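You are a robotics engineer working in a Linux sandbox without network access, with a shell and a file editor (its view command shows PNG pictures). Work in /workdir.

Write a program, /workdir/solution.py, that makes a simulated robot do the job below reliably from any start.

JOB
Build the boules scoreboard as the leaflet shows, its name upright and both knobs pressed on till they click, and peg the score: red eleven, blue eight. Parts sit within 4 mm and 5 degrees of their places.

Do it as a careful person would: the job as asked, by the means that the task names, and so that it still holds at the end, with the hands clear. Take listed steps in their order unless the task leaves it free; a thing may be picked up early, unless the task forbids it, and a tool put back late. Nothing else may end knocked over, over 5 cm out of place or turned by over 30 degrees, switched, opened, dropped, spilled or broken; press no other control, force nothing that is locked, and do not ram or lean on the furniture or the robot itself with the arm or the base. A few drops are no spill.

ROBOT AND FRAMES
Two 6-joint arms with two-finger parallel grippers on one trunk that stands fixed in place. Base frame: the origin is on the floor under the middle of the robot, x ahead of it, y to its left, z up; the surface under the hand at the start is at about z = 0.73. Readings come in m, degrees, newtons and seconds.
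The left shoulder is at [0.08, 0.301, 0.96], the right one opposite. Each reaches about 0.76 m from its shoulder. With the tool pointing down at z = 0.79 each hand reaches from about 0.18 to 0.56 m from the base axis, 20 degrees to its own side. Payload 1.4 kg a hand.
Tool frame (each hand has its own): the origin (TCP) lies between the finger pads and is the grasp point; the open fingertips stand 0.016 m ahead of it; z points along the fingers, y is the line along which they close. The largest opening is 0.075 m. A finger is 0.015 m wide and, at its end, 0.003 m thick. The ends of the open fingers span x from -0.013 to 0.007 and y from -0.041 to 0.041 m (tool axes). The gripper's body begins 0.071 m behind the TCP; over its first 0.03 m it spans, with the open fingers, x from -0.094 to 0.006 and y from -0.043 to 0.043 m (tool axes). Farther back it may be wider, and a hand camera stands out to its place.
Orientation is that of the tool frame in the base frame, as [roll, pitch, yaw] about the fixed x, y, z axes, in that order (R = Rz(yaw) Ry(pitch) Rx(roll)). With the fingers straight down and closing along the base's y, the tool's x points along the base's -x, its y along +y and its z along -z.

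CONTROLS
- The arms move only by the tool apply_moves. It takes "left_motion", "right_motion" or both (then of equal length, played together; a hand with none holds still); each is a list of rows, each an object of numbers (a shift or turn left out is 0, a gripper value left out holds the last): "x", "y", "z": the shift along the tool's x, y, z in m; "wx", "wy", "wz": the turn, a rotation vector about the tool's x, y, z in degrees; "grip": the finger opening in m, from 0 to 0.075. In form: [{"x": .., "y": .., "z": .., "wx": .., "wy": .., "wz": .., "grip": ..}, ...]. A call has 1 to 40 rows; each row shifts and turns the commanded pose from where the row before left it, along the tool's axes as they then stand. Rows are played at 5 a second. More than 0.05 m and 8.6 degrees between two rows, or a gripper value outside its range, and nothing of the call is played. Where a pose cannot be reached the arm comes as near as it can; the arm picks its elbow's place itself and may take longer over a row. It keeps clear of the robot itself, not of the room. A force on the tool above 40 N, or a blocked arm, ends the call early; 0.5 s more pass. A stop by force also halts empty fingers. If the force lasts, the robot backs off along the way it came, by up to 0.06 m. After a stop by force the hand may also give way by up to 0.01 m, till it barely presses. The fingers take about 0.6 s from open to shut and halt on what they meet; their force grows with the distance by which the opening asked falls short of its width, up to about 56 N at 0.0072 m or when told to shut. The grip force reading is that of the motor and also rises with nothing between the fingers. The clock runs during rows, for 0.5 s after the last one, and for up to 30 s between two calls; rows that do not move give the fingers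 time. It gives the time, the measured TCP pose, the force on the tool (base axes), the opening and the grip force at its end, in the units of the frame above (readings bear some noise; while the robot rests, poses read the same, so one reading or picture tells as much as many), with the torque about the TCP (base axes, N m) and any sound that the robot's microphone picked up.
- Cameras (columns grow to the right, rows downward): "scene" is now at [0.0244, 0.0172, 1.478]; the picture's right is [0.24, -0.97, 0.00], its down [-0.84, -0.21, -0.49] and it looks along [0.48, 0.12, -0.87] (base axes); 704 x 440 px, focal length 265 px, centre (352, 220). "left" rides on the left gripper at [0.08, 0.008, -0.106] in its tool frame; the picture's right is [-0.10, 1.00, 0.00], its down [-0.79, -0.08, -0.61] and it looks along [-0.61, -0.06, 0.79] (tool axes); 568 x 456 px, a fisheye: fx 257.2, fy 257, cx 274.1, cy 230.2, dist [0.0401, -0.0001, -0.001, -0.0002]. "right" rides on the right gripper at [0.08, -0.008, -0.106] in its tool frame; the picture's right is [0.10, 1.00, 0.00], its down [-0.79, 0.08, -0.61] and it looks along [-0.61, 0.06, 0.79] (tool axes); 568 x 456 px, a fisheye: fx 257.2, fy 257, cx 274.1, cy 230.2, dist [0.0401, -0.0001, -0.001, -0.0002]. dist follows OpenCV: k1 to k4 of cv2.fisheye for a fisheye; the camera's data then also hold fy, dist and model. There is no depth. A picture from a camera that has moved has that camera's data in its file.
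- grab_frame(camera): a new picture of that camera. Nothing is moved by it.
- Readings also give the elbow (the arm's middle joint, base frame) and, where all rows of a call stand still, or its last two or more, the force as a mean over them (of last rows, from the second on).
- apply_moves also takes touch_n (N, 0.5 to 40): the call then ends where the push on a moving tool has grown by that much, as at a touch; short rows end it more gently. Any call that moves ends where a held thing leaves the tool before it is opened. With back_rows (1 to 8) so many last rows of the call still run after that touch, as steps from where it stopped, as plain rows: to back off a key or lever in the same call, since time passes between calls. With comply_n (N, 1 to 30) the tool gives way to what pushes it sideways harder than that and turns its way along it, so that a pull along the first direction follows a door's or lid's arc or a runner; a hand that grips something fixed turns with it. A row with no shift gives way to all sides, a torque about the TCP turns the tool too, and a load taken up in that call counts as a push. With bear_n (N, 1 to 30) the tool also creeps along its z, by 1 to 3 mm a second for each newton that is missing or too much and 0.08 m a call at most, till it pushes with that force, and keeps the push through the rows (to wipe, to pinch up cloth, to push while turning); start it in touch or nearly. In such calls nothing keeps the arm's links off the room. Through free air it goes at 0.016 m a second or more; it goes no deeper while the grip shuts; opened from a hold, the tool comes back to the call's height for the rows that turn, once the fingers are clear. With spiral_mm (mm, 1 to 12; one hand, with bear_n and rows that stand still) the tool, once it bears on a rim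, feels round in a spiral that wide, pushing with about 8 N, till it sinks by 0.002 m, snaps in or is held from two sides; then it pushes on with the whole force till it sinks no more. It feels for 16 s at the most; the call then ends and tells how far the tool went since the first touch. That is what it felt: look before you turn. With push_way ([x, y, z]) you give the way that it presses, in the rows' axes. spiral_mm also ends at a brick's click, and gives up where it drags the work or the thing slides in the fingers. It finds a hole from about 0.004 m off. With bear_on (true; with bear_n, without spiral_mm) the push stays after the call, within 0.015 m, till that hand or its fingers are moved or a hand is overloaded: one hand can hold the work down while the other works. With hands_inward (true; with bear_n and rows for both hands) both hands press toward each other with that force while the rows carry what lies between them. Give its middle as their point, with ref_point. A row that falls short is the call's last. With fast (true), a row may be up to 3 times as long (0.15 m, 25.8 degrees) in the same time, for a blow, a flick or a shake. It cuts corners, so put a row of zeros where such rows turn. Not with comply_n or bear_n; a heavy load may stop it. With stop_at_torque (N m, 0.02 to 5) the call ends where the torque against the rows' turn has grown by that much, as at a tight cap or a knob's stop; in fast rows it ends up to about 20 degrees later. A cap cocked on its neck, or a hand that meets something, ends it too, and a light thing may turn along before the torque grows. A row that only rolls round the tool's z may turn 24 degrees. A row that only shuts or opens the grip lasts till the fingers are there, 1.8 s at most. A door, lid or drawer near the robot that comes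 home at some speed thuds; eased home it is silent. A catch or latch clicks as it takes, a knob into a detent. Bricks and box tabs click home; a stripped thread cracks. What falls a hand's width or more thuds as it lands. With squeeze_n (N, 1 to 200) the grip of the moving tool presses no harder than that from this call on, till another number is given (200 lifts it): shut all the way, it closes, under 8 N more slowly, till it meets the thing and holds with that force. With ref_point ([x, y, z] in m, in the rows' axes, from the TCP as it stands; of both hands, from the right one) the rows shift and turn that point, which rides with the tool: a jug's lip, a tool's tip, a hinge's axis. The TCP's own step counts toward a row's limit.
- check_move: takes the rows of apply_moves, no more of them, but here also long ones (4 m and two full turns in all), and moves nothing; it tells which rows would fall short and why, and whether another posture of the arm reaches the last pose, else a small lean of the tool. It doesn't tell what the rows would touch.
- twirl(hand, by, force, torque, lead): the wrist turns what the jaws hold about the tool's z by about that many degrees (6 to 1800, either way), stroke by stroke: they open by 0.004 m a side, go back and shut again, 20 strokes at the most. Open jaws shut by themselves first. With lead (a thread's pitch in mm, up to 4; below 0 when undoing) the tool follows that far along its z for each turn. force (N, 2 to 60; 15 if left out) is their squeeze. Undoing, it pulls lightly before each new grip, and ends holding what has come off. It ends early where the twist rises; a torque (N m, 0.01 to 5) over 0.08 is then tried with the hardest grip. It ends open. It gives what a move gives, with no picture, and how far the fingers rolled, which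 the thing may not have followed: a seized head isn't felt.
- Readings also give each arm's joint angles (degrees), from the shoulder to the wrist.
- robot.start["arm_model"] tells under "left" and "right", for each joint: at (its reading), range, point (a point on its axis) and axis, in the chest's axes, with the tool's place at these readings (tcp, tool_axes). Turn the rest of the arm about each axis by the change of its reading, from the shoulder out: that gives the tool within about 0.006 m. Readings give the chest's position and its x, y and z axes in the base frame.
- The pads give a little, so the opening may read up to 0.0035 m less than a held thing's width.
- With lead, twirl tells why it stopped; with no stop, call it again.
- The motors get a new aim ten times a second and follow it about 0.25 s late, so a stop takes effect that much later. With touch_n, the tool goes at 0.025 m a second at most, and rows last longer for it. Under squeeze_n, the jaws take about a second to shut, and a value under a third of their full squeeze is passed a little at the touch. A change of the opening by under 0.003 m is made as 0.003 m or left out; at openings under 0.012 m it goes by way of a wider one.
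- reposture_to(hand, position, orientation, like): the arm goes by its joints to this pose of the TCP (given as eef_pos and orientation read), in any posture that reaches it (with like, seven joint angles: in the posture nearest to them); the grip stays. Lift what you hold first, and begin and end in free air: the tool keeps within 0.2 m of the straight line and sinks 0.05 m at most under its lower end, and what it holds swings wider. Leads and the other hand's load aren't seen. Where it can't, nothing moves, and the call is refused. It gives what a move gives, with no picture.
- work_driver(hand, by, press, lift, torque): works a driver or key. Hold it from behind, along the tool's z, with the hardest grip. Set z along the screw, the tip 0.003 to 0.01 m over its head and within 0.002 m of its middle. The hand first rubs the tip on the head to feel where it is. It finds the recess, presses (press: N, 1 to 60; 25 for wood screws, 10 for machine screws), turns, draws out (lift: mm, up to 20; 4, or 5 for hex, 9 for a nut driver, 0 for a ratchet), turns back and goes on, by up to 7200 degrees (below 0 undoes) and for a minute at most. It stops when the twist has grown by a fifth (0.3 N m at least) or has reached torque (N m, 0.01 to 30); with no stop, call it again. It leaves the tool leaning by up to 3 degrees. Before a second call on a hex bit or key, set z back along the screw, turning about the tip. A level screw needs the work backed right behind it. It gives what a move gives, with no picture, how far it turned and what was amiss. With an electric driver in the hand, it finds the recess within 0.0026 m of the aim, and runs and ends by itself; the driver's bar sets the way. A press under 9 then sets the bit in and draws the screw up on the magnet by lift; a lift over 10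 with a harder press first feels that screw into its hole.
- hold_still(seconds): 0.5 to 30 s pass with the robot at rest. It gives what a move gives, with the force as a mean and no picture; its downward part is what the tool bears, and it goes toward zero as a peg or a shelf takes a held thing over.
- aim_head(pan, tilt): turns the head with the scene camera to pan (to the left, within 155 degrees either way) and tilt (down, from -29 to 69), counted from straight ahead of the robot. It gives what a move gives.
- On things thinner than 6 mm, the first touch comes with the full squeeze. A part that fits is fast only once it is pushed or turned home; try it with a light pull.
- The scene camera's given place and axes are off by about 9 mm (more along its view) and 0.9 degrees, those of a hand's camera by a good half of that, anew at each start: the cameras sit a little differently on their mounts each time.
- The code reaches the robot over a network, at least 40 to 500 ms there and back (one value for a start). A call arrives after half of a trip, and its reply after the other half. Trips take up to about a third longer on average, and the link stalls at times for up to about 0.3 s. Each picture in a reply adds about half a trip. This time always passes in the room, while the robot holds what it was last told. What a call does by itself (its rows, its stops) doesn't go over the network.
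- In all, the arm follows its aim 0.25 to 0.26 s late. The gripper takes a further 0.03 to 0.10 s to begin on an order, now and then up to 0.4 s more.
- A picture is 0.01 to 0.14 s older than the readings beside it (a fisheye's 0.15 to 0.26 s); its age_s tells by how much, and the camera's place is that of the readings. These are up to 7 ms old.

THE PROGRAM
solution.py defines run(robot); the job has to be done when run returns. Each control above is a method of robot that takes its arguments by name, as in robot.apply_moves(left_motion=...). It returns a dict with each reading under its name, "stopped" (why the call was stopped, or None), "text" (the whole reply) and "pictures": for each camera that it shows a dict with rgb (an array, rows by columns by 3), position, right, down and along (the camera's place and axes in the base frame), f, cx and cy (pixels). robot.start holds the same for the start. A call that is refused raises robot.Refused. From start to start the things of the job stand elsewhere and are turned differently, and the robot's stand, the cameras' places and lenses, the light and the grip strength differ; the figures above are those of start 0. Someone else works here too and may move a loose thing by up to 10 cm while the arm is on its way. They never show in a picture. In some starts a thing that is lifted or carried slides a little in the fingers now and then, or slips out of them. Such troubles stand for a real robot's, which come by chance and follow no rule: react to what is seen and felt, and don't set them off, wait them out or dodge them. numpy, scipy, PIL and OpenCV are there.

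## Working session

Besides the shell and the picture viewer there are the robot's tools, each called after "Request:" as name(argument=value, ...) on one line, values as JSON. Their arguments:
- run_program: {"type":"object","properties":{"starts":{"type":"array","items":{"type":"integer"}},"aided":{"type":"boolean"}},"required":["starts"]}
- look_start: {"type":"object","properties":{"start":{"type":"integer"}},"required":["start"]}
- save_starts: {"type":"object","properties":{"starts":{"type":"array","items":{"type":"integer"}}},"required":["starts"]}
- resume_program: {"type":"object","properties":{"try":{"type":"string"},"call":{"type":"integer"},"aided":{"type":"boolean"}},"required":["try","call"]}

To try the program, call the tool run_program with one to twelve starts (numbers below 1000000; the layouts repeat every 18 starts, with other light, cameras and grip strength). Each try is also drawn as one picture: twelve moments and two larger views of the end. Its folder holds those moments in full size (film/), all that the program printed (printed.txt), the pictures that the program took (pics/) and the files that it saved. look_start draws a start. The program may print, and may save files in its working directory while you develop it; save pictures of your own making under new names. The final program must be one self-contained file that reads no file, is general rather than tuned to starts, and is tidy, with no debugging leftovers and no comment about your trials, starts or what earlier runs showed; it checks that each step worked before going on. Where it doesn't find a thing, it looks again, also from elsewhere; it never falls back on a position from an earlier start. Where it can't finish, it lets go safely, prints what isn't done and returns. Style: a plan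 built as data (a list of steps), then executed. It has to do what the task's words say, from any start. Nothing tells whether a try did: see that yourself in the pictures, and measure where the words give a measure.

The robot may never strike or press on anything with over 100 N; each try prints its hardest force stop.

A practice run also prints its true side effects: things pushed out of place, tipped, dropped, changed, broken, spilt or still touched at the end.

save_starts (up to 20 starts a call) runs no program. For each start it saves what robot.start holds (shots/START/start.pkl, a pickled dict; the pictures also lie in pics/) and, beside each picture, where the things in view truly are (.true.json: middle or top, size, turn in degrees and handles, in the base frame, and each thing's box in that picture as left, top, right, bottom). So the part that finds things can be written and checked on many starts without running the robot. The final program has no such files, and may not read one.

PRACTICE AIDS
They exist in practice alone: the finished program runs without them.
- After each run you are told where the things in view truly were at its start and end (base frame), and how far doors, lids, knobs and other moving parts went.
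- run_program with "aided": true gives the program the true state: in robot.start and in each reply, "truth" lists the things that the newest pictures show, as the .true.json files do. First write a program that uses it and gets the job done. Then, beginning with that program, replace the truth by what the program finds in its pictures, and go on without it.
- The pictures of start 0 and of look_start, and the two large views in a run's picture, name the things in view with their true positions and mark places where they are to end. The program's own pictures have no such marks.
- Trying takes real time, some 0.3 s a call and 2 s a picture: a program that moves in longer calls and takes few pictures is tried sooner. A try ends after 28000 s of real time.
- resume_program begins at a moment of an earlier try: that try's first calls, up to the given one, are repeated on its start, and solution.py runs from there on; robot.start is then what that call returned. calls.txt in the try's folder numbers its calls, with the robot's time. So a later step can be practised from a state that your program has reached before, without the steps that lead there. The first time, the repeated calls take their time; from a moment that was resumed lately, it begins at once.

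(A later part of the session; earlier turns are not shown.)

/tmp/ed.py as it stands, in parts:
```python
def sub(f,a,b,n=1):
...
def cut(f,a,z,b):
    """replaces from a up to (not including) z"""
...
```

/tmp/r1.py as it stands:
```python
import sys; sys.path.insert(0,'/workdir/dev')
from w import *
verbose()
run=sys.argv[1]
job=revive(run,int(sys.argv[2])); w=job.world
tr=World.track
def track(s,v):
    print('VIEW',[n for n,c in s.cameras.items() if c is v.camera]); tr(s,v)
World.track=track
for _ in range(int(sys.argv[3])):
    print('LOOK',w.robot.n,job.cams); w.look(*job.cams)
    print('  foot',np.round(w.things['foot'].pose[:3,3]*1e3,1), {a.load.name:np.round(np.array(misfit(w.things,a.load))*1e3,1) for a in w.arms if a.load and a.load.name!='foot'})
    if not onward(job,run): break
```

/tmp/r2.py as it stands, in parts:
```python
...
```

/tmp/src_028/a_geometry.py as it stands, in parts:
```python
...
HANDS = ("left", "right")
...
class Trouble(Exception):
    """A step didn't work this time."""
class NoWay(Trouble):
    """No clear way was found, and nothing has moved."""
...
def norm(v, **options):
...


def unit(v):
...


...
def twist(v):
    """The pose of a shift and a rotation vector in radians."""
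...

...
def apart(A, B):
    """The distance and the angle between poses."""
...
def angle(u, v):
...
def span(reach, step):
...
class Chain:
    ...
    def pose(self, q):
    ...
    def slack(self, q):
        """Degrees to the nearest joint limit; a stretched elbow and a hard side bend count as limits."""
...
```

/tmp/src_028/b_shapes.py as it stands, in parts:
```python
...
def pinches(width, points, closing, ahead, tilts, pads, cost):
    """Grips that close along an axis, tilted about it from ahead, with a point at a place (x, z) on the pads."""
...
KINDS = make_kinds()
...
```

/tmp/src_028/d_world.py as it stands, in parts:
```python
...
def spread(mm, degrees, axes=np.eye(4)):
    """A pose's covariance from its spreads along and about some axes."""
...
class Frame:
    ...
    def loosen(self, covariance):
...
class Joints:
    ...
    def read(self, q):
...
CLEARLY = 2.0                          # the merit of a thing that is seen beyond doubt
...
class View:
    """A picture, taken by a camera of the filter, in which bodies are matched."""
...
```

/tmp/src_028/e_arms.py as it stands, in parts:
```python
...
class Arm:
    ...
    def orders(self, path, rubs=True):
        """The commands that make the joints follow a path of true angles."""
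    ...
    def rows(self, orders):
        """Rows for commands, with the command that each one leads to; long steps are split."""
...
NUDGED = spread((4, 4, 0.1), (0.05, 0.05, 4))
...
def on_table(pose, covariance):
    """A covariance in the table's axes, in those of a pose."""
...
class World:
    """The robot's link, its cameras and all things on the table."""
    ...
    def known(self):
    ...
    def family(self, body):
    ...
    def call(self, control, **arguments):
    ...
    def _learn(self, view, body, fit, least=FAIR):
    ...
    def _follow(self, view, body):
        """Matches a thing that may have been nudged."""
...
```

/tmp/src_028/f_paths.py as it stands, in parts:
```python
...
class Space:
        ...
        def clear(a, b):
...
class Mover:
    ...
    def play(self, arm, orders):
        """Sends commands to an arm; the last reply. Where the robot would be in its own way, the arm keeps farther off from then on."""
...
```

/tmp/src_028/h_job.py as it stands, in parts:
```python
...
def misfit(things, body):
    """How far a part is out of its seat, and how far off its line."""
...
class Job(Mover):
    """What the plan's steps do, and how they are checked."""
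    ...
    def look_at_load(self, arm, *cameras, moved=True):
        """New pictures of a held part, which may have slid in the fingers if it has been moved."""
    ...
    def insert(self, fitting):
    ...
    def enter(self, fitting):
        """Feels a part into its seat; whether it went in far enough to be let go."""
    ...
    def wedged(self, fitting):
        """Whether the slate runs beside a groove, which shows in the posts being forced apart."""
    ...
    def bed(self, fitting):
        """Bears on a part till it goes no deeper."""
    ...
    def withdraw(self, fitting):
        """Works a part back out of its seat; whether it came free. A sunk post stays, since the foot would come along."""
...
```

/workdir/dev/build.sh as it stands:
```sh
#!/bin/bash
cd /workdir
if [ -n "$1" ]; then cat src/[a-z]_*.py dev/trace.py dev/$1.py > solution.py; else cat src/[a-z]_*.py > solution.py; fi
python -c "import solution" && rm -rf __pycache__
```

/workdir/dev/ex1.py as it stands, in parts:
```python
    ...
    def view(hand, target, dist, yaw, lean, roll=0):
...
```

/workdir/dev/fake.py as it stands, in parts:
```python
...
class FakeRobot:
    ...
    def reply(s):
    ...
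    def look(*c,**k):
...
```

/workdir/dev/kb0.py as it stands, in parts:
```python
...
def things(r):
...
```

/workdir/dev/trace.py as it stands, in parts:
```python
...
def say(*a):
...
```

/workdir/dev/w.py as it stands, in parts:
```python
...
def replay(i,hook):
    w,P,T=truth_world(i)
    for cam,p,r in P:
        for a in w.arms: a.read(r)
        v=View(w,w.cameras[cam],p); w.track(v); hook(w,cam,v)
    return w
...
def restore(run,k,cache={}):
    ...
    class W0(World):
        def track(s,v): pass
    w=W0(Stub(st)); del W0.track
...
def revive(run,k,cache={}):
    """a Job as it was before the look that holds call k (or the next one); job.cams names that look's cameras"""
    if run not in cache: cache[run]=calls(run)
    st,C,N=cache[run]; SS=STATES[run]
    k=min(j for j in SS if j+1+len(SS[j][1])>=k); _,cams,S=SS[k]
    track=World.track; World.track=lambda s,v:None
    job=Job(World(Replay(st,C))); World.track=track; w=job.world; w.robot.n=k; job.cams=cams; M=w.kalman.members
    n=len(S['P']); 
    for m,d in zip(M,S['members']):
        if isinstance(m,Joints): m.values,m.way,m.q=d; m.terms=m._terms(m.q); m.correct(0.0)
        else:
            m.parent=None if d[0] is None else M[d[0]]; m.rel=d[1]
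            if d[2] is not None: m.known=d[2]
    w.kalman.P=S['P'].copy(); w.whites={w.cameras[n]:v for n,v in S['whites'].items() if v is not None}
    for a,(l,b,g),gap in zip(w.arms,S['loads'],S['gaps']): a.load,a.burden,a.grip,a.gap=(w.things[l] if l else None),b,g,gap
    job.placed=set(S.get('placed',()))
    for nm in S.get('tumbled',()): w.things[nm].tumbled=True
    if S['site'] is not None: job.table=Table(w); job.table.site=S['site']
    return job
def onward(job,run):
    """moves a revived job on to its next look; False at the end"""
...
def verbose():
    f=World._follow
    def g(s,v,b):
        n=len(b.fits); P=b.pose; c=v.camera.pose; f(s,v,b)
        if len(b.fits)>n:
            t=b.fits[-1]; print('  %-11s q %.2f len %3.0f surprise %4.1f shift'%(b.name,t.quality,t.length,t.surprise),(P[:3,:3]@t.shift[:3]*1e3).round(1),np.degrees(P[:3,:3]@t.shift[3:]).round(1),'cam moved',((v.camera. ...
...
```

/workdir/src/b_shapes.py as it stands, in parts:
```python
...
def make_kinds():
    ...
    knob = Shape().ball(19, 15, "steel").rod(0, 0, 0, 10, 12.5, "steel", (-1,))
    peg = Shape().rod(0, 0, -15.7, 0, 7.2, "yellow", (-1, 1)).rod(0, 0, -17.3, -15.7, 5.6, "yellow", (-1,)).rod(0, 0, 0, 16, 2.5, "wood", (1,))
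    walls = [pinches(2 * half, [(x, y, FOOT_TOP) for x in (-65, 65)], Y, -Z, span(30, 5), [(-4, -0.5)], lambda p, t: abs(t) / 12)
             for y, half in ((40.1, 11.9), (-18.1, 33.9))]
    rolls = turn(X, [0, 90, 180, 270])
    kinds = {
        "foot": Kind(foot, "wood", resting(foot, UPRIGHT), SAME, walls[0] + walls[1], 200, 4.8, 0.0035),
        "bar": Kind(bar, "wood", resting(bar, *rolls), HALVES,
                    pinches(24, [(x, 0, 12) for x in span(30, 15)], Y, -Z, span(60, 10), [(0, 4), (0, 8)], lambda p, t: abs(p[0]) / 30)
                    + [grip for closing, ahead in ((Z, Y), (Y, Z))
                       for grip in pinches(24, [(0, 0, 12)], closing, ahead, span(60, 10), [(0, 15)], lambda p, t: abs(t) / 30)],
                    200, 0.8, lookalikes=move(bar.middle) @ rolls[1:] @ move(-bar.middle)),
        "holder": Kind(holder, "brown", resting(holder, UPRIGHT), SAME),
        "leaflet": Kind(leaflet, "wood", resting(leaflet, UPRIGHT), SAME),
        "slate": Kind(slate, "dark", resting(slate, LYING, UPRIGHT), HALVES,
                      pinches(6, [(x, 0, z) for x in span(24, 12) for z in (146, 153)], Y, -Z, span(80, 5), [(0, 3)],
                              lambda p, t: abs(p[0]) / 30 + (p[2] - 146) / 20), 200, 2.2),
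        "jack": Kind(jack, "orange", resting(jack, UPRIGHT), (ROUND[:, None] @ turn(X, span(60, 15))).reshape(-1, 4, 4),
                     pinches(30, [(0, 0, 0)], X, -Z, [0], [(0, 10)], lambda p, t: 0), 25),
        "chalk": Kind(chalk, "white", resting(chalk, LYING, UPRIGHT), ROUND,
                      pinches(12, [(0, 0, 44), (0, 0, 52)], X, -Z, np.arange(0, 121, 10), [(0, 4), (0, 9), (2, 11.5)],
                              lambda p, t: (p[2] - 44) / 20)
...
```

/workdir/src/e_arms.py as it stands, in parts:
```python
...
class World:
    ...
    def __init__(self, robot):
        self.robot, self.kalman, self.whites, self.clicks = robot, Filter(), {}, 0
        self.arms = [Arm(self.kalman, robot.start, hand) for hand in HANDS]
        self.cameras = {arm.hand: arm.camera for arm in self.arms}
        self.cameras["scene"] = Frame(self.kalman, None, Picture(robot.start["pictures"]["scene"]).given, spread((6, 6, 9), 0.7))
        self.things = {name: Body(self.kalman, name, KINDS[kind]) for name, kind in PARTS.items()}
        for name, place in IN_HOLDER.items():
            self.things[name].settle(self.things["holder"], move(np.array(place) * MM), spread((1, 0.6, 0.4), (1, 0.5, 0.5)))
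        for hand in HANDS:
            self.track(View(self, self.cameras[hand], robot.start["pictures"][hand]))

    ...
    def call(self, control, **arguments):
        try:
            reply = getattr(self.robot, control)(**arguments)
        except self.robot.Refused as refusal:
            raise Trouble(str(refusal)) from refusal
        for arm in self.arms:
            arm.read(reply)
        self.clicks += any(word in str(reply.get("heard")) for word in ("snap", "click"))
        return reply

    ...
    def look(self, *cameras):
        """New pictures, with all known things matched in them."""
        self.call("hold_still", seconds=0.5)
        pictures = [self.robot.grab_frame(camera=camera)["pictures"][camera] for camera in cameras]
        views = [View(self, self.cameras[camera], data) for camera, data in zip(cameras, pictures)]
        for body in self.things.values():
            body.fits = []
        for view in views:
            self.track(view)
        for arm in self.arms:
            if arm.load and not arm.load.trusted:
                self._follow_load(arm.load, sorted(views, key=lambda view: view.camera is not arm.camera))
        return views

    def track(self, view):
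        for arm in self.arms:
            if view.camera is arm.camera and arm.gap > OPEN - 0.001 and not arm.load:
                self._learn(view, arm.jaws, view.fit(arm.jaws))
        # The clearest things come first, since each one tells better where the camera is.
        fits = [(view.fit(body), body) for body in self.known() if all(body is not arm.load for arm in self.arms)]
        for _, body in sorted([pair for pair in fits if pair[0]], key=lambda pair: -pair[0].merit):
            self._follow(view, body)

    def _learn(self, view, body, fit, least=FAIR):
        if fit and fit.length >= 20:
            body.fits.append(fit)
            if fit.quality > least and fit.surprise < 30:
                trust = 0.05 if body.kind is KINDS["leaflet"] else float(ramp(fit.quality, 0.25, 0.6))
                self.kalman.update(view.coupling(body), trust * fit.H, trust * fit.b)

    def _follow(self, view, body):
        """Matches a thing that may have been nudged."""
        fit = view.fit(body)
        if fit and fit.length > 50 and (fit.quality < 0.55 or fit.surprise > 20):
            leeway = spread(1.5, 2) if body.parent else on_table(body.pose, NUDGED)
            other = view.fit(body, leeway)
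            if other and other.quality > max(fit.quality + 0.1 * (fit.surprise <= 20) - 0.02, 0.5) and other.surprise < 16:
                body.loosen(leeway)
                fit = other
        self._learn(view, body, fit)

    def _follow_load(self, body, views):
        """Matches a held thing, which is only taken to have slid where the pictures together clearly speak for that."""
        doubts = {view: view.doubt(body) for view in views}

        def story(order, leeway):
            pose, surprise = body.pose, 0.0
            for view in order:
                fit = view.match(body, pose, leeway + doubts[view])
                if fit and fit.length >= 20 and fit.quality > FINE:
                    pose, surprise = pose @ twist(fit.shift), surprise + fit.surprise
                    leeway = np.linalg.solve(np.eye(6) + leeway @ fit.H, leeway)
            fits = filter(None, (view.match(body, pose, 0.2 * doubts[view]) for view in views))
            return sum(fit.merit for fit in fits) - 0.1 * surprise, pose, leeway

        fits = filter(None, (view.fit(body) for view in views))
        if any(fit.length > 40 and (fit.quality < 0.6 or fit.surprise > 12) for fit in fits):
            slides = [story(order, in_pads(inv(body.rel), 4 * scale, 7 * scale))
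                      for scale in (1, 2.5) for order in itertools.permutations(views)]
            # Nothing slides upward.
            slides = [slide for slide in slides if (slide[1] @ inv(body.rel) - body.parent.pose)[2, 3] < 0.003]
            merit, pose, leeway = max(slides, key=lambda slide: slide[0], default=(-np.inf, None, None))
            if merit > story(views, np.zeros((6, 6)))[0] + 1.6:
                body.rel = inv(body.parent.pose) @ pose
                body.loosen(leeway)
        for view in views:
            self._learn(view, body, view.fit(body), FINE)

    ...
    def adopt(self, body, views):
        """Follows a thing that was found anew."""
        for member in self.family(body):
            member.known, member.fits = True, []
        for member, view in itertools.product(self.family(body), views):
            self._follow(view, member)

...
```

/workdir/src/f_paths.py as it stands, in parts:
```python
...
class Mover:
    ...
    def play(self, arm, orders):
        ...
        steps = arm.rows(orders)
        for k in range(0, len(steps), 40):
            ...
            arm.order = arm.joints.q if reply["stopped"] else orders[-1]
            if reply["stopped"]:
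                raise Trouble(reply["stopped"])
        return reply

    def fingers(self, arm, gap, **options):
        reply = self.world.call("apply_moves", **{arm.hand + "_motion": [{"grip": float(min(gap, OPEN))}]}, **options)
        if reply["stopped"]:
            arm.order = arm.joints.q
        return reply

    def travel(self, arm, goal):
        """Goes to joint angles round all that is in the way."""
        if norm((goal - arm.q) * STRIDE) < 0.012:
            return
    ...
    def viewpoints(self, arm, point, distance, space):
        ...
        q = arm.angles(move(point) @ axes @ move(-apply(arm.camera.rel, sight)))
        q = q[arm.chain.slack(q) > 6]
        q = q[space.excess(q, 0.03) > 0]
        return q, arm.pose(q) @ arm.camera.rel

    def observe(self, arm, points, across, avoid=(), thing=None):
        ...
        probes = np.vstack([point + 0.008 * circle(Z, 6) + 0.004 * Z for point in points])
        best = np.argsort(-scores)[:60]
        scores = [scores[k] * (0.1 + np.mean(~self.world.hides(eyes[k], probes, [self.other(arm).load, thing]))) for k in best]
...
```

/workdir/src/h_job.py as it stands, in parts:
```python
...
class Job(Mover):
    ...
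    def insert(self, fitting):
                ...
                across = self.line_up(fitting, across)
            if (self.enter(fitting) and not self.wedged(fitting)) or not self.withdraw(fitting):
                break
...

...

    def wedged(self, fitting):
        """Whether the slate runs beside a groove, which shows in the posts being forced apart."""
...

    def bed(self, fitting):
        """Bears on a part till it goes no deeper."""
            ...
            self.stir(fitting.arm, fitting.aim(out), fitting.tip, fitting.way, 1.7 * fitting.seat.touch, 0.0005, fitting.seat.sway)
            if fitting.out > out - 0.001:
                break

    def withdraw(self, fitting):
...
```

View /workdir/pics/a.png

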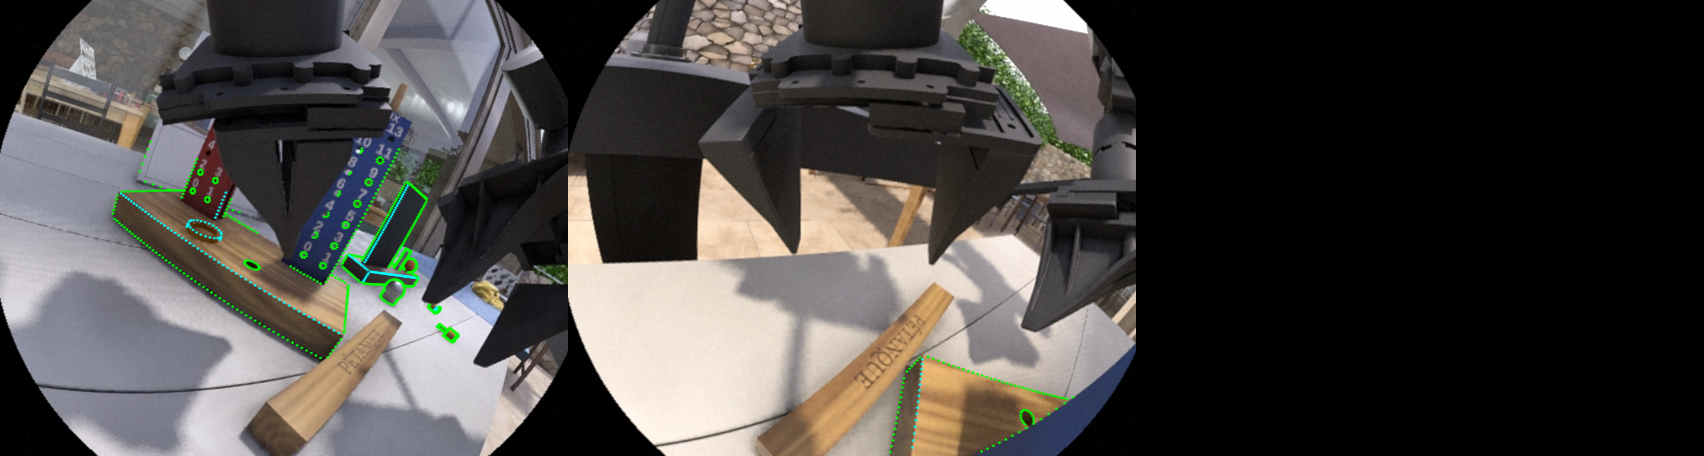

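```bash
cd /workdir && cat /tmp/ed.py && cat > dev/x6.py <<'E'

def experiment(robot):
    job = Job(World(robot)); w = job.world; arm = w.arms[1]
    def show(tag):
        say(tag, 'q', arm.joints.q.round(1), 'order-q', (arm.order - arm.joints.q).round(1), 'mm', ((arm.chain.pose(arm.order) - arm.chain.pose(arm.joints.q))[:3, 3] * 1e3).round(1))
    def resync():
        r = w.call('hold_still', seconds=0.5)
        t = r['clock']
        try:
            r = w.call('reposture_to', hand=arm.hand, position=r[arm.hand + '_eef_pos'], orientation=r[arm.hand + '_orientation'], like=r[arm.hand + '_joint angles'])
            say('reposture', r['clock'] - t, r['text'].split('\n')[-6:])
        except Trouble as e: say('refused', e)
    for elbow in (60, 22, 22):
        job.play(arm, arm.orders(np.linspace(arm.q, [0, 45, elbow, 40, 90, 0], 40)[1:])); show('there')
        if elbow < 30:
            way = arm.tool.pose[:3, :3].T @ unit([1, 0, 0.6]) * 0.012
            r = w.call('apply_moves', right_motion=[dict(zip('xyz', way.tolist()))] * 4 + [dict(zip('xyz', (-way).tolist()))] * 2); show('short')
        q = arm.joints.q; resync(); arm.order = q; show('after')
        job.play(arm, arm.orders(np.linspace(arm.q, [0, 10, 90, 70, 90, 0], 40)[1:])); show('back')
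E
dev/build.sh x6
```

```text
def sub(f,a,b,n=1):
    f='/workdir/src/'+[g for g in __import__('os').listdir('/workdir/src') if g.startswith(f+'_')][0]
    s=open(f).read(); assert s.count(a)>=1,(f,a); assert n!=1 or s.count(a)==1,('many',a); open(f,'w').write(s.replace(a,b))
def cut(f,a,z,b):
    """replaces from a up to (not including) z"""
    f='/workdir/src/'+[g for g in __import__('os').listdir('/workdir/src') if g.startswith(f+'_')][0]
    s=open(f).read(); assert s.count(a)==1,(f,a,s.count(a)); i=s.index(a); j=s.index(z,i+1) if z else len(s); open(f,'w').write(s[:i]+b+s[j:])
```

Request:
run_program(starts=[1], aided=true)

```text
start 1: the program ran to its end; ended at 62 s after 20 calls; force stops 0; side effects: none; picture: runs/029_start1/film.png
truly, at the start (base frame, m): scoreboard foot middle [0.491, 0.198, 0.745], turned 176.0 degrees; red score post middle [0.492, 0.458, 0.739], turned -90.0 degrees; score peg middle [0.33, -0.094, 0.737], turned -55.0 degrees; blue score post middle [0.426, 0.358, 0.739], turned -97.0 degrees; score peg middle [0.403, -0.03, 0.737], turned -103.0 degrees; slate middle [0.489, 0.002, 0.816], turned -71.0 degrees; chalk stick middle [0.517, -0.08, 0.766], turned -71.0 degrees; jack ball middle [0.534, -0.131, 0.767], turned -71.0 degrees; name bar middle [0.316, 0.121, 0.742], turned 101.0 degrees; ball knob middle [0.446, 0.099, 0.747], turned 117.0 degrees; ball knob middle [0.463, -0.2, 0.747], turned 147.0 degrees; slate holder middle [0.506, -0.05, 0.743], turned -71.0 degrees
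truly, at the end (base frame, m): scoreboard foot middle [0.491, 0.198, 0.745], turned 176.0 degrees; red score post middle [0.492, 0.458, 0.739], turned -90.0 degrees; score peg middle [0.33, -0.094, 0.737], turned -55.0 degrees; blue score post middle [0.426, 0.358, 0.739], turned -97.0 degrees; score peg middle [0.403, -0.03, 0.737], turned -103.0 degrees; slate middle [0.489, 0.002, 0.816], turned -71.0 degrees; chalk stick middle [0.517, -0.08, 0.766], turned -71.0 degrees; jack ball middle [0.534, -0.131, 0.767], turned -71.0 degrees; name bar middle [0.316, 0.121, 0.742], turned 101.0 degrees; ball knob middle [0.446, 0.099, 0.747], turned 117.0 degrees; ball knob middle [0.463, -0.2, 0.747], turned 147.0 degrees; slate holder middle [0.506, -0.05, 0.743], turned -71.0 degrees
```

```bash
cd /workdir && cat $(ls -d runs/*_start1 | tail -1)/trace.txt | cut -c1-420
```

```text
   2    9    6  there q [ 0.  45.4 59.3 40.8 90.4  0. ] order-q [-0.2  0.2  0.4 -1.1 -0.1 -0.3] mm [ 2.6 -2.  -2.5]
   4   11    8  reposture 1.0 ['right_gripper_force: 0.1', 'right_joint angles: [0.0, 45.3, 0.0, 59.5, 40.7, 90.4, 0.0]', 'right_elbow: [0.268, -0.3, 1.1459]', 'chest position: [0.0, -0.0001, 0.9601]', 'chest axes: [[1.0, 0.0, 0.0], [0.0, 1.0, 0.0], [0.0, 0.0, 1.0]]', 'head pan, tilt: [11.0, 60.6]']
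   4   11    8  after q [ 0.  45.3 59.5 40.6 90.4 -0. ] order-q [-0.   0.1 -0.2  0.2  0.   0.1] mm [-0.  -0.3 -0.2]
   6   20   13  back q [ 0.  10.3 89.8 70.2 89.7  0.2] order-q [-0.2 -0.8  0.5  0.1 -0.   0. ] mm [-3.1 -0.9  1.7]
   8   29   19  there q [ 0.1 46.9 19.1 41.3 90.3 -0.1] order-q [-0.2 -1.2  2.6 -1.7  0.  -0.2] mm [ 0.4 -2.7  0.2]
   9   30   19  REPLY None ['right hand out of reach, approached as far as the arm can: row 1 (row 1: the arm is stretched; short by 0.011 m and 0.0 degrees)']
   9   30   19  short q [-0.  46.3 19.8 40.8 90.2 -0.1] order-q [-0.2 -0.7  1.9 -1.2  0.1 -0.1] mm [ 1.  -2.1 -2.7]
  11   32   21  reposture 1.1000000000000014 ['right_gripper_force: 0.0', 'right_joint angles: [0.0, 46.9, 0.0, 16.5, 41.6, 90.1, -0.1]', 'right_elbow: [0.2728, -0.3001, 1.141]', 'chest position: [0.0, -0.0001, 0.9601]', 'chest axes: [[1.0, 0.0, 0.0], [0.0, 1.0, 0.0], [0.0, 0.0, 1.0]]', 'head pan, tilt: [11.0, 60.6]']
  11   32   21  after q [-0.  46.6 17.1 41.3 90.1 -0.1] order-q [-0.  -0.3  2.7 -0.5  0.1  0. ] mm [  2.2  -0.4 -14.6]
  13   41   27  back q [ 0.1 10.1 90.3 69.7 90.   0.4] order-q [-0.1 -0.6  0.   0.6 -0.3 -0.1] mm [-3.1  0.   2.8]
  15   50   33  there q [ 0.1 47.  18.9 42.2 90.4 -0.3] order-q [-0.3 -1.4  2.8 -2.5 -0.1  0. ] mm [ 1.6 -2.5  3.6]
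  16   51   34  REPLY None ['right hand out of reach, approached as far as the arm can: row 1 (row 1: the arm is stretched; short by 0.011 m and 0.0 degrees)']
  16   51   34  short q [-0.1 46.5 18.5 40.3 90.4 -0.3] order-q [-0.1 -0.9  3.2 -0.6 -0.1 -0. ] mm [  0.1  -1.1 -11.7]
  18   53   35  reposture 1.0 ['right_gripper_force: 0.1', 'right_joint angles: [-0.1, 47.1, 0.0, 16.8, 41.1, 90.3, -0.3]', 'right_elbow: [0.2729, -0.3008, 1.14]', 'chest position: [0.0, -0.0001, 0.9601]', 'chest axes: [[1.0, 0.0, 0.0], [0.0, 1.0, 0.0], [0.0, 0.0, 1.0]]', 'head pan, tilt: [11.0, 60.6]']
  18   53   35  after q [-0.2 46.7 17.7 40.6 90.3 -0.3] order-q [ 0.1 -0.1  0.8 -0.4  0.1  0. ] mm [ 0.8  0.8 -2.9]
  20   62   41  back q [ 0.1 10.1 90.2 70.2 89.8 -0. ] order-q [ 0.1 -0.6  0.1  0.1 -0.1  0.3] mm [-1.4  1.   2.3]
```

```bash
cd /workdir && python - <<'E'
exec(open('/tmp/ed.py').read())
sub('f','''            if reply["stopped"]:
                raise Trouble(reply["stopped"])
        return reply
''','''            if reply["stopped"]:
                raise Trouble(reply["stopped"])
            if "out of reach" in reply["text"]:
                self.resume(arm, reply)
                raise NoWay("the arm fell short")
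        return reply

    def resume(self, arm, reply):
        """Sets an arm's command to where it is, after a call that has left out some of its rows."""
        arm.order, arm.wariness = arm.joints.q, arm.wariness + 0.005
        self.world.call("reposture_to", hand=arm.hand, position=reply[arm.hand + "_eef_pos"],
                        orientation=reply[arm.hand + "_orientation"], like=reply[arm.hand + "_joint angles"])
''')
sub('f','''        q = q[arm.chain.slack(q) > 6]
''','''        q = q[(arm.chain.slack(q) > 6) & (q[:, 2] > arm.chain.crook + 24)]
''')
sub('f','''best = np.argsort(-scores)[:60]''','''best = np.argsort(-scores)[:150]''')
cut('e','''        for view in views:
            self.track(view)
        for arm in self.arms:
            if arm.load and not''','''        for arm in self.arms:
            if arm.load and not''','''        for view in views:
            self.track(view, views)
''')
sub('e','''            self.track(View(self, self.cameras[hand], robot.start["pictures"][hand]))''','''            self.track(View(self, self.cameras[hand], robot.start["pictures"][hand]), [])''')
sub('e','def track(self, view):','def track(self, view, views):')
cut('e','''        # The clearest things come first''','''    def _learn''','''        # The clearest things come first, since each one tells better where the camera is; of the others, bases come before their parts.
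        fits = [(view.fit(body), body) for body in self.known() if all(body is not arm.load for arm in self.arms)]
        for _, body in sorted([pair for pair in fits if pair[0]], key=lambda pair: -pair[0].merit * (pair[0].quality > 0.55)):
            self._follow(view, body, views)

''')
cut('e','''    def _follow(self, view, body):''','''    def _follow_load''','''    def _follow(self, view, body, views):
        """Matches a thing that may have been nudged, if all the views speak for that, of it and of what rides on it."""
        fit = view.fit(body)
        if fit and fit.length > 50 and (fit.quality < 0.55 or fit.surprise > 20):
            leeway = spread(1.5, 2) if body.parent else on_table(body.pose, NUDGED)
            other = view.fit(body, leeway)
            if (other and other.quality > max(fit.quality + 0.1 * (fit.surprise <= 20) - 0.02, 0.5) and other.surprise < 16
                    and self.support(body, other.shift, views) > self.support(body, np.zeros(6), views) - CLEARLY):
                body.loosen(leeway)
                fit = other
        self._learn(view, body, fit)

    def support(self, body, shift, views):
        """The merit of a thing and of what rides on it, were it shifted so."""
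        rel, body.rel = body.rel, body.rel @ twist(shift)
        fits = [view.fit(member, spread(0.7, 0.7)) for view in views for member in self.family(body) if member.known]
        body.rel = rel
        return sum(fit.merit for fit in fits if fit)

''')
sub('e','''            self._follow(view, member)''','''            self._follow(view, member, views)''')
E
sed -i 's/def track(s,v): pass/def track(s,*v): pass/; s/World.track=lambda s,v:None/World.track=lambda s,*v:None/; s/w.track(v); hook/w.track(v,[v]); hook/; s/def g(s,v,b):/def g(s,v,b,vs):/; s/c=v.camera.pose; f(s,v,b)/c=v.camera.pose; f(s,v,b,vs)/' dev/w.py; sed -i 's/def track(s,v):/def track(s,v,vs):/; s/tr(s,v)$/tr(s,v,vs)/' /tmp/r1.py; grep -n "track" dev/fake.py; cd dev; python /tmp/r1.py 028_start163 820 2 | grep -v "q 0.[789]"
cat > /tmp/r3.py <<'E'
import sys,time; sys.path.insert(0,'/workdir/dev')
from w import *
sup=World.support; V=[]
def s2(s,b,x,views):
    r=sup(s,b,x,views); V.append(r)
    if len(V)==2:
        S.append((s.robot.n,b.name,len(views),len(s.family(b)),V[0],V[1],norm(X0[0][:3])*1e3,np.degrees(norm(X0[0][3:])))); V.clear()
    else: X0[:]=[x]
    return r
X0=[]
World.support=s2
for run in sys.argv[1:]:
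    S=[]; Q=[]; t=time.time()
    job=revive(run,40); w=job.world
    while True:
        try: w.look(*job.cams)
        except Exception as e: print('EXC',repr(e)); break
        Q+=[f.quality for b in w.known() for f in b.fits if f.length>100]
        if not onward(job,run): break
    print(run,'nudges',len(S),'mean q %.3f low %d of %d'%(np.mean(Q),np.sum(np.array(Q)<.5),len(Q)),'%.0fs'%(time.time()-t))
    for s in S:
        if s[4]<s[5]+0.5: print('   %d %s views %d fam %d  new %.1f old %.1f  %.1f mm %.1f deg'%s, 'REJ' if s[4]<s[5]-CLEARLY else '')
E
(python /tmp/r3.py 028_start163 028_start165 028_start166 > /tmp/o1.txt &  python /tmp/r3.py 028_start167 028_start169 028_start176 > /tmp/o2.txt; wait); cat /tmp/o1.txt /tmp/o2.txt
```

```text
LOOK 817 ('left', 'right')
VIEW ['left']
  second peg  q 0.64 len  43 surprise  6.5 shift [-0.4  0.5 -0.4] [ 0.1 -0.  -0.1] cam moved [-0.1 -0.  -0.1]
VIEW ['right']
  slate       q 0.68 len  46 surprise  9.0 shift [-0.4  0.9  0.1] [0.1 0.1 0.1] cam moved [ 0.1 -0.5  0.2]
  red post    q 0.61 len 133 surprise  6.0 shift [-0.5  0.2 -0.1] [0.  0.1 0. ] cam moved [-0.  -0.   0.1]
  foot        q 0.40 len  72 surprise  4.9 shift [0.1 0.7 0.1] [ 0.1 -0.  -0. ] cam moved [ 0.  -0.3  0.1]
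  foot [494.6 278.9 730. ] {'first peg': array([35.4,  3.6])}
LOOK 822 ('left', 'right')
VIEW ['left']
  second peg  q 0.59 len  23 surprise  0.5 shift [-0.1  0.1 -0. ] [0. 0. 0.] cam moved [-0. -0. -0.]
VIEW ['right']
  red post    q 0.61 len 133 surprise  0.7 shift [-0.1  0.  -0. ] [0. 0. 0.] cam moved [-0.  0.  0.]
  foot        q 0.43 len  72 surprise  3.2 shift [0.1 0.4 0.1] [ 0.1 -0.  -0. ] cam moved [ 0.  -0.2  0.1]
  foot [494.6 278.9 730. ] {'first peg': array([33.8,  2.8])}
028_start163 nudges 46 mean q 0.770 low 19 of 746 66s
   79 slate views 1 fam 1  new 7.7 old 7.6  1.7 mm 1.0 deg 
   130 name bar views 1 fam 1  new 0.9 old 0.9  1.3 mm 0.2 deg 
   207 blue post views 1 fam 1  new 9.7 old 9.5  2.0 mm 0.1 deg 
   268 leaflet views 2 fam 1  new 12.2 old 12.8  5.6 mm 1.0 deg 
   428 leaflet views 2 fam 1  new 10.8 old 10.7  3.1 mm 1.0 deg 
   550 name bar views 2 fam 1  new 18.3 old 18.0  1.6 mm 0.6 deg 
   550 red post views 2 fam 3  new 27.5 old 27.9  2.2 mm 0.4 deg 
   593 foot views 1 fam 6  new 15.7 old 15.8  1.1 mm 0.1 deg 
   611 red post views 2 fam 4  new 20.8 old 22.3  3.5 mm 2.1 deg 
   618 red post views 2 fam 4  new 23.5 old 24.0  4.3 mm 1.3 deg 
   618 red post views 2 fam 4  new 21.7 old 22.1  3.5 mm 2.0 deg 
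   646 red post views 2 fam 4  new 24.3 old 24.5  3.4 mm 1.2 deg 
   646 red post views 2 fam 4  new 22.9 old 22.9  3.1 mm 1.8 deg 
   681 blue post views 2 fam 2  new 11.8 old 11.5  1.9 mm 0.9 deg 
   681 foot views 2 fam 7  new 40.8 old 42.4  2.9 mm 0.2 deg 
   681 red post views 2 fam 4  new 18.5 old 19.3  2.6 mm 2.6 deg 
   681 name bar views 2 fam 1  new 4.3 old 4.0  6.6 mm 1.7 deg 
   686 red post views 2 fam 4  new 20.6 old 20.2  5.0 mm 3.3 deg 
   686 name bar views 2 fam 1  new 4.5 old 4.3  2.4 mm 3.1 deg 
   715 blue post views 2 fam 2  new 11.5 old 11.3  0.7 mm 2.4 deg 
   790 second peg views 1 fam 1  new 5.5 old 5.1  3.9 mm 0.8 deg 
   794 first peg views 1 fam 1  new 2.6 old 2.8  1.2 mm 2.8 deg 
   820 foot views 2 fam 9  new -0.5 old 69.8  12.4 mm 1.3 deg REJ
   825 foot views 2 fam 9  new 22.9 old 74.2  9.8 mm 0.1 deg REJ
   849 blue post views 2 fam 2  new 17.8 old 17.6  1.0 mm 0.4 deg 
   849 foot views 2 fam 10  new -2.8 old 71.7  11.8 mm 1.2 deg REJ
   854 foot views 2 fam 10  new -2.8 old 56.3  11.3 mm 1.0 deg REJ
   867 name bar views 3 fam 1  new 9.8 old 9.9  0.3 mm 0.8 deg 
   867 leaflet views 3 fam 1  new 20.9 old 21.7  4.2 mm 0.1 deg 
   937 blue post views 1 fam 2  new 6.0 old 6.0  2.4 mm 0.4 deg 
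   937 foot views 1 fam 9  new 17.2 old 17.8  1.8 mm 0.3 deg 
   969 blue post views 1 fam 2  new 6.0 old 5.9  2.0 mm 0.7 deg 
   969 chalk views 1 fam 1  new 4.8 old 4.7  1.0 mm 0.5 deg 
   969 foot views 1 fam 9  new 16.8 old 18.3  1.7 mm 0.3 deg 
   982 chalk views 1 fam 1  new 5.3 old 5.3  1.4 mm 0.6 deg 
   982 blue post views 1 fam 2  new 6.2 old 6.3  1.5 mm 0.7 deg 
   1042 red post views 2 fam 5  new 31.6 old 39.6  4.5 mm 2.7 deg REJ
   1060 blue post views 3 fam 2  new 6.2 old 9.3  0.2 mm 0.3 deg REJ
   1068 foot views 3 fam 9  new 62.9 old 62.9  0.7 mm 0.1 deg 
   1068 foot views 3 fam 9  new 60.2 old 62.6  2.0 mm 0.6 deg REJ
   1068 chalk views 3 fam 1  new 8.1 old 7.6  2.0 mm 0.3 deg 
   1068 name bar views 3 fam 1  new 9.4 old 9.0  1.6 mm 1.0 deg 
   1076 red post views 3 fam 4  new 24.9 old 31.1  4.2 mm 2.5 deg REJ
   1076 chalk views 3 fam 1  new 7.9 old 9.2  1.5 mm 2.0 deg 
028_start165 nudges 27 mean q 0.759 low 25 of 580 50s
   186 name bar views 2 fam 1  new 4.7 old 4.2  7.7 mm 0.7 deg 
   206 foot views 2 fam 2  new 10.8 old 10.4  3.2 mm 0.8 deg 
   236 foot views 1 fam 2  new 5.6 old 5.5  4.9 mm 0.1 deg 
   359 leaflet views 1 fam 1  new 4.6 old 5.1  2.7 mm 1.5 deg 
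   436 red post views 2 fam 2  new 18.9 old 18.4  1.5 mm 0.5 deg 
   494 leaflet views 2 fam 1  new 12.8 old 13.9  5.4 mm 0.2 deg 
   507 jack views 1 fam 1  new 1.7 old 1.3  1.1 mm 0.0 deg 
   568 name bar views 2 fam 1  new 12.7 old 13.0  1.2 mm 0.4 deg 
   579 blue post views 1 fam 1  new 9.1 old 8.9  2.3 mm 0.9 deg 
   579 second knob views 1 fam 1  new 5.3 old 5.1  2.1 mm 0.0 deg 
   684 red post views 2 fam 4  new 18.2 old 18.0  2.5 mm 0.2 deg 
   684 foot views 2 fam 7  new 34.2 old 34.6  1.4 mm 0.4 deg 
   752 blue post views 2 fam 2  new 12.0 old 13.6  1.8 mm 1.2 deg 
   752 red post views 2 fam 4  new 22.2 old 27.6  1.4 mm 0.9 deg REJ
   779 blue post views 1 fam 2  new 4.6 old 5.6  2.7 mm 1.7 deg 
   809 holder views 2 fam 1  new 6.3 old 6.2  6.2 mm 0.8 deg 
   809 slate views 2 fam 1  new 3.7 old 3.5  1.4 mm 1.1 deg 
   809 red post views 2 fam 4  new 28.7 old 30.2  2.6 mm 1.6 deg 
   848 name bar views 2 fam 1  new 9.5 old 9.6  0.8 mm 0.6 deg 
   861 second peg views 1 fam 1  new 3.4 old 3.4  1.3 mm 1.6 deg 
   885 chalk views 2 fam 1  new 7.9 old 7.9  0.7 mm 1.1 deg 
028_start166 nudges 30 mean q 0.778 low 22 of 617 55s
   263 leaflet views 1 fam 1  new 6.7 old 7.0  3.7 mm 0.9 deg 
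   296 blue post views 2 fam 1  new 13.1 old 12.7  0.7 mm 1.2 deg 
   296 red post views 2 fam 1  new 9.0 old 8.6  3.2 mm 0.9 deg 
   636 foot views 2 fam 7  new 39.6 old 48.1  4.9 mm 0.1 deg REJ
   641 foot views 2 fam 7  new 44.0 old 44.4  2.2 mm 0.1 deg 
   705 blue post views 2 fam 2  new 9.1 old 9.2  1.6 mm 0.2 deg 
   725 foot views 2 fam 9  new 37.4 old 45.1  3.3 mm 0.9 deg REJ
   740 second peg views 1 fam 1  new 4.7 old 4.4  1.5 mm 1.6 deg 
   769 second peg views 1 fam 1  new 3.8 old 3.7  6.9 mm 1.1 deg 
   837 holder views 1 fam 1  new 8.0 old 7.7  11.2 mm 0.6 deg 
   878 red post views 1 fam 5  new 5.1 old 5.0  1.3 mm 0.4 deg 
028_start167 nudges 54 mean q 0.721 low 45 of 500 51s
   146 foot views 2 fam 1  new 7.9 old 7.4  4.9 mm 0.7 deg 
   174 leaflet views 1 fam 1  new 2.5 old 2.5  6.9 mm 1.5 deg 
   204 leaflet views 2 fam 1  new 7.3 old 7.3  8.7 mm 2.0 deg 
   244 first peg views 1 fam 1  new 1.8 old 1.5  1.9 mm 4.6 deg 
   267 holder views 1 fam 3  new 8.4 old 9.1  4.0 mm 0.0 deg 
   267 second peg views 1 fam 1  new 3.1 old 3.1  2.1 mm 0.1 deg 
   267 first peg views 1 fam 1  new 2.2 old 2.3  2.4 mm 0.9 deg 
   267 first knob views 1 fam 1  new 2.3 old 2.3  1.8 mm 0.0 deg 
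   278 red post views 2 fam 1  new 12.5 old 12.2  1.5 mm 0.8 deg 
   300 red post views 2 fam 1  new 10.6 old 10.2  0.5 mm 2.4 deg 
   329 red post views 2 fam 2  new 14.8 old 15.4  0.7 mm 2.0 deg 
   342 jack views 1 fam 1  new 1.7 old 1.7  1.1 mm 0.0 deg 
   370 jack views 2 fam 1  new 1.8 old 1.6  2.1 mm 0.0 deg 
   410 holder views 1 fam 3  new 11.0 old 10.8  4.4 mm 0.3 deg 
   410 second knob views 1 fam 1  new 4.8 old 4.9  7.1 mm 0.1 deg 
   484 leaflet views 1 fam 1  new 6.5 old 6.5  3.9 mm 0.4 deg 
   490 second knob views 1 fam 1  new 3.6 old 3.7  2.8 mm 0.1 deg 
   513 first peg views 1 fam 1  new 5.3 old 4.8  3.4 mm 1.5 deg 
   533 jack views 1 fam 1  new 2.2 old 2.0  1.0 mm 0.0 deg 
   533 second knob views 1 fam 1  new 2.8 old 2.9  1.0 mm 0.0 deg 
   633 foot views 2 fam 7  new 40.1 old 49.5  4.4 mm 0.1 deg REJ
   638 foot views 2 fam 7  new 38.9 old 45.0  3.6 mm 0.1 deg REJ
   662 foot views 2 fam 8  new 43.4 old 49.7  3.7 mm 0.1 deg REJ
   697 leaflet views 2 fam 1  new 10.9 old 10.9  4.0 mm 0.8 deg 
   697 red post views 2 fam 4  new 9.6 old 9.7  3.0 mm 0.6 deg 
   759 leaflet views 2 fam 1  new 14.3 old 14.5  3.3 mm 0.4 deg 
   759 red post views 2 fam 4  new 8.7 old 23.2  0.7 mm 3.9 deg REJ
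   766 first knob views 2 fam 1  new 8.1 old 9.3  1.8 mm 0.8 deg 
   766 red post views 2 fam 4  new 14.7 old 25.4  1.5 mm 3.6 deg REJ
   786 red post views 2 fam 5  new 9.7 old 19.8  1.1 mm 3.3 deg REJ
   791 red post views 2 fam 5  new 32.7 old 41.3  1.4 mm 3.3 deg REJ
   834 first peg views 2 fam 1  new 4.5 old 4.0  2.1 mm 3.8 deg 
   843 leaflet views 2 fam 1  new 6.3 old 6.2  3.1 mm 0.4 deg 
   858 name bar views 2 fam 1  new 13.2 old 13.1  0.9 mm 0.8 deg 
   858 second knob views 2 fam 1  new 10.6 old 10.1  1.5 mm 1.9 deg 
   877 name bar views 2 fam 1  new 12.5 old 12.8  1.0 mm 2.3 deg 
   893 name bar views 3 fam 1  new 7.9 old 7.6  2.3 mm 4.2 deg 
   893 name bar views 3 fam 1  new 8.3 old 8.5  0.9 mm 4.1 deg 
   893 second peg views 3 fam 1  new 5.4 old 5.6  1.1 mm 1.5 deg 
   896 name bar views 2 fam 1  new 7.4 old 7.5  0.5 mm 4.2 deg 
   896 name bar views 2 fam 1  new 7.4 old 7.8  0.6 mm 4.8 deg 
   901 second peg views 2 fam 1  new 4.5 old 4.4  0.8 mm 0.6 deg 
   904 second peg views 2 fam 1  new 4.5 old 4.4  0.9 mm 1.4 deg 
028_start169 nudges 37 mean q 0.767 low 9 of 598 53s
   42 name bar views 1 fam 1  new 7.7 old 7.6  1.9 mm 0.3 deg 
   78 foot views 1 fam 1  new 0.9 old 0.6  4.4 mm 1.7 deg 
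   106 red post views 1 fam 1  new 9.1 old 9.1  4.0 mm 0.3 deg 
   306 name bar views 2 fam 1  new 4.6 old 4.1  6.3 mm 0.6 deg 
   333 name bar views 2 fam 1  new 4.8 old 4.4  9.5 mm 0.8 deg 
   333 second peg views 2 fam 1  new 2.2 old 2.1  5.2 mm 1.2 deg 
   340 holder views 1 fam 4  new 12.1 old 12.3  5.2 mm 0.2 deg 
   340 leaflet views 1 fam 1  new 4.1 old 4.0  10.2 mm 0.4 deg 
   344 holder views 1 fam 4  new 13.4 old 12.9  0.8 mm 0.2 deg 
   364 first peg views 2 fam 1  new 1.8 old 1.4  4.2 mm 0.7 deg 
   384 blue post views 2 fam 1  new 6.8 old 6.6  1.1 mm 1.5 deg 
   409 blue post views 2 fam 1  new 13.2 old 12.9  0.4 mm 1.4 deg 
   415 blue post views 2 fam 1  new 13.7 old 13.8  0.7 mm 0.9 deg 
   420 second peg views 2 fam 1  new 1.2 old 0.9  3.5 mm 2.6 deg 
   574 second peg views 2 fam 1  new 1.8 old 1.6  0.8 mm 4.1 deg 
   626 chalk views 1 fam 1  new 1.9 old 1.9  1.0 mm 0.3 deg 
   722 blue post views 2 fam 2  new 10.1 old 10.1  3.2 mm 0.6 deg 
   722 jack views 2 fam 1  new 2.6 old 2.2  2.5 mm 0.0 deg 
   727 foot views 2 fam 7  new 36.4 old 37.5  1.2 mm 0.4 deg 
   754 holder views 1 fam 2  new 14.3 old 14.2  5.0 mm 0.4 deg 
   793 red post views 2 fam 4  new 18.1 old 18.0  1.5 mm 1.5 deg 
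   793 foot views 2 fam 8  new 43.5 old 44.0  0.5 mm 0.7 deg 
   877 red post views 2 fam 5  new 27.0 old 28.3  4.8 mm 2.9 deg 
   912 first peg views 1 fam 1  new 1.9 old 1.5  1.1 mm 2.1 deg 
   928 foot views 2 fam 10  new 98.0 old 99.4  1.5 mm 0.3 deg 
   928 leaflet views 2 fam 1  new 6.1 old 6.1  2.3 mm 0.8 deg 
028_start176 nudges 19 mean q 0.788 low 18 of 627 54s
   184 foot views 1 fam 1  new 8.3 old 8.0  3.3 mm 0.4 deg 
   240 red post views 1 fam 1  new 10.6 old 10.5  2.8 mm 0.5 deg 
   399 red post views 2 fam 1  new 10.1 old 9.7  2.3 mm 0.6 deg 
   491 name bar views 1 fam 1  new 3.6 old 5.3  0.9 mm 0.3 deg 
   627 foot views 1 fam 6  new 19.7 old 22.5  1.3 mm 0.1 deg REJ
   631 foot views 1 fam 6  new 14.4 old 17.5  1.5 mm 0.2 deg REJ
   640 foot views 1 fam 6  new 14.0 old 14.1  0.9 mm 0.1 deg 
   680 blue post views 2 fam 2  new 21.1 old 21.7  1.0 mm 0.6 deg 
   745 foot views 2 fam 8  new 60.2 old 63.4  1.7 mm 0.7 deg REJ
   791 foot views 2 fam 8  new 50.2 old 49.8  0.3 mm 0.3 deg 
   822 first peg views 1 fam 1  new 3.5 old 3.1  3.9 mm 1.8 deg 
   930 second peg views 1 fam 1  new 1.2 old 1.0  2.8 mm 0.5 deg 
   997 second peg views 3 fam 1  new 6.6 old 6.3  1.6 mm 4.9 deg 
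   1013 name bar views 2 fam 1  new 7.8 old 7.8  1.0 mm 0.2 deg 
   1013 blue post views 2 fam 3  new 16.7 old 20.1  4.7 mm 4.6 deg REJ
```

```bash
cd /workdir && grep -n "def resume\|def support\|crook + 24\|\[:150\]" src/*.py && python - <<'E'
exec(open('/tmp/ed.py').read())
sub('b','''                    pinches(24, [(x, 0, 12) for x in span(30, 15)], Y, -Z, span(60, 10), [(0, 4), (0, 8)], lambda p, t: abs(p[0]) / 30)
                    + [grip for closing, ahead in ((Z, Y), (Y, Z))
                       for grip in pinches(24, [(0, 0, 12)], closing, ahead, span(60, 10), [(0, 15)], lambda p, t: abs(t) / 30)],
''','''                    pinches(24, [(x, 0, 12) for x in span(30, 15)], Y, -Z, span(60, 10), [(0, 4), (0, 8)], lambda p, t: abs(p[0]) / 30)
                    + pinches(24, [(-55, 0, 12), (55, 0, 12)], Y, -Z, span(40, 20), [(0, 4)], lambda p, t: 6)
                    + [grip for closing, ahead in ((Z, Y), (Y, Z))
                       for grip in pinches(24, [(x, 0, 12) for x in span(60, 30)], closing, ahead, span(60, 15), [(0, 15)],
                                           lambda p, t: abs(t) / 30 + abs(p[0]) / 15)],
''')
sub('h','''            if (self.enter(fitting) and not self.wedged(fitting)) or not self.withdraw(fitting):''','''            if (self.enter(fitting) and not self.astray(fitting)) or not self.withdraw(fitting):''')
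cut('h','''    def wedged(self, fitting):''','''    def bed(''','''    def astray(self, fitting):
        """Whether pictures show a peg beside its hole, or the slate beside a groove, where it forces the posts apart."""
        if fitting.body.kind is KINDS["peg"]:
            self.look_at_load(fitting.arm, *HANDS)
            out, aside = misfit(self.things, fitting.body)
            return out > 0.011 or aside > 0.004
        if fitting.body.name == "slate":
            self.look_at_load(fitting.arm, *HANDS, moved=False)
            return angle(*(self.things[name].pose[:3, 2] for name in fitting.seat.bases)) > 2.8
        return False

''')
sub('h','''            if fitting.out > out - 0.001:
                break
''','''            if not -0.003 < fitting.out < out - 0.001:
                break
''')
E
cd dev; python /tmp/r2.py | tail -4; grep -n "def span" -A4 ../src/a_geometry.py
```

```text
src/e_arms.py:235:    def support(self, body, shift, views):
src/f_paths.py:138:    def resume(self, arm, reply):
src/f_paths.py:230:        q = q[(arm.chain.slack(q) > 6) & (q[:, 2] > arm.chain.crook + 24)]
src/f_paths.py:244:        best = np.argsort(-scores)[:150]
without second knob [3.3763 3.7443 3.8017]
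without first peg [3.3763 3.7443 3.8017]
without second peg [3.3763 3.7443 3.8017]
['name bar'] 126
128:def span(reach, step):
129-    n = int(reach / step + 0.5)
130-    return np.arange(-n, n + 1) * step
131-
132-
```

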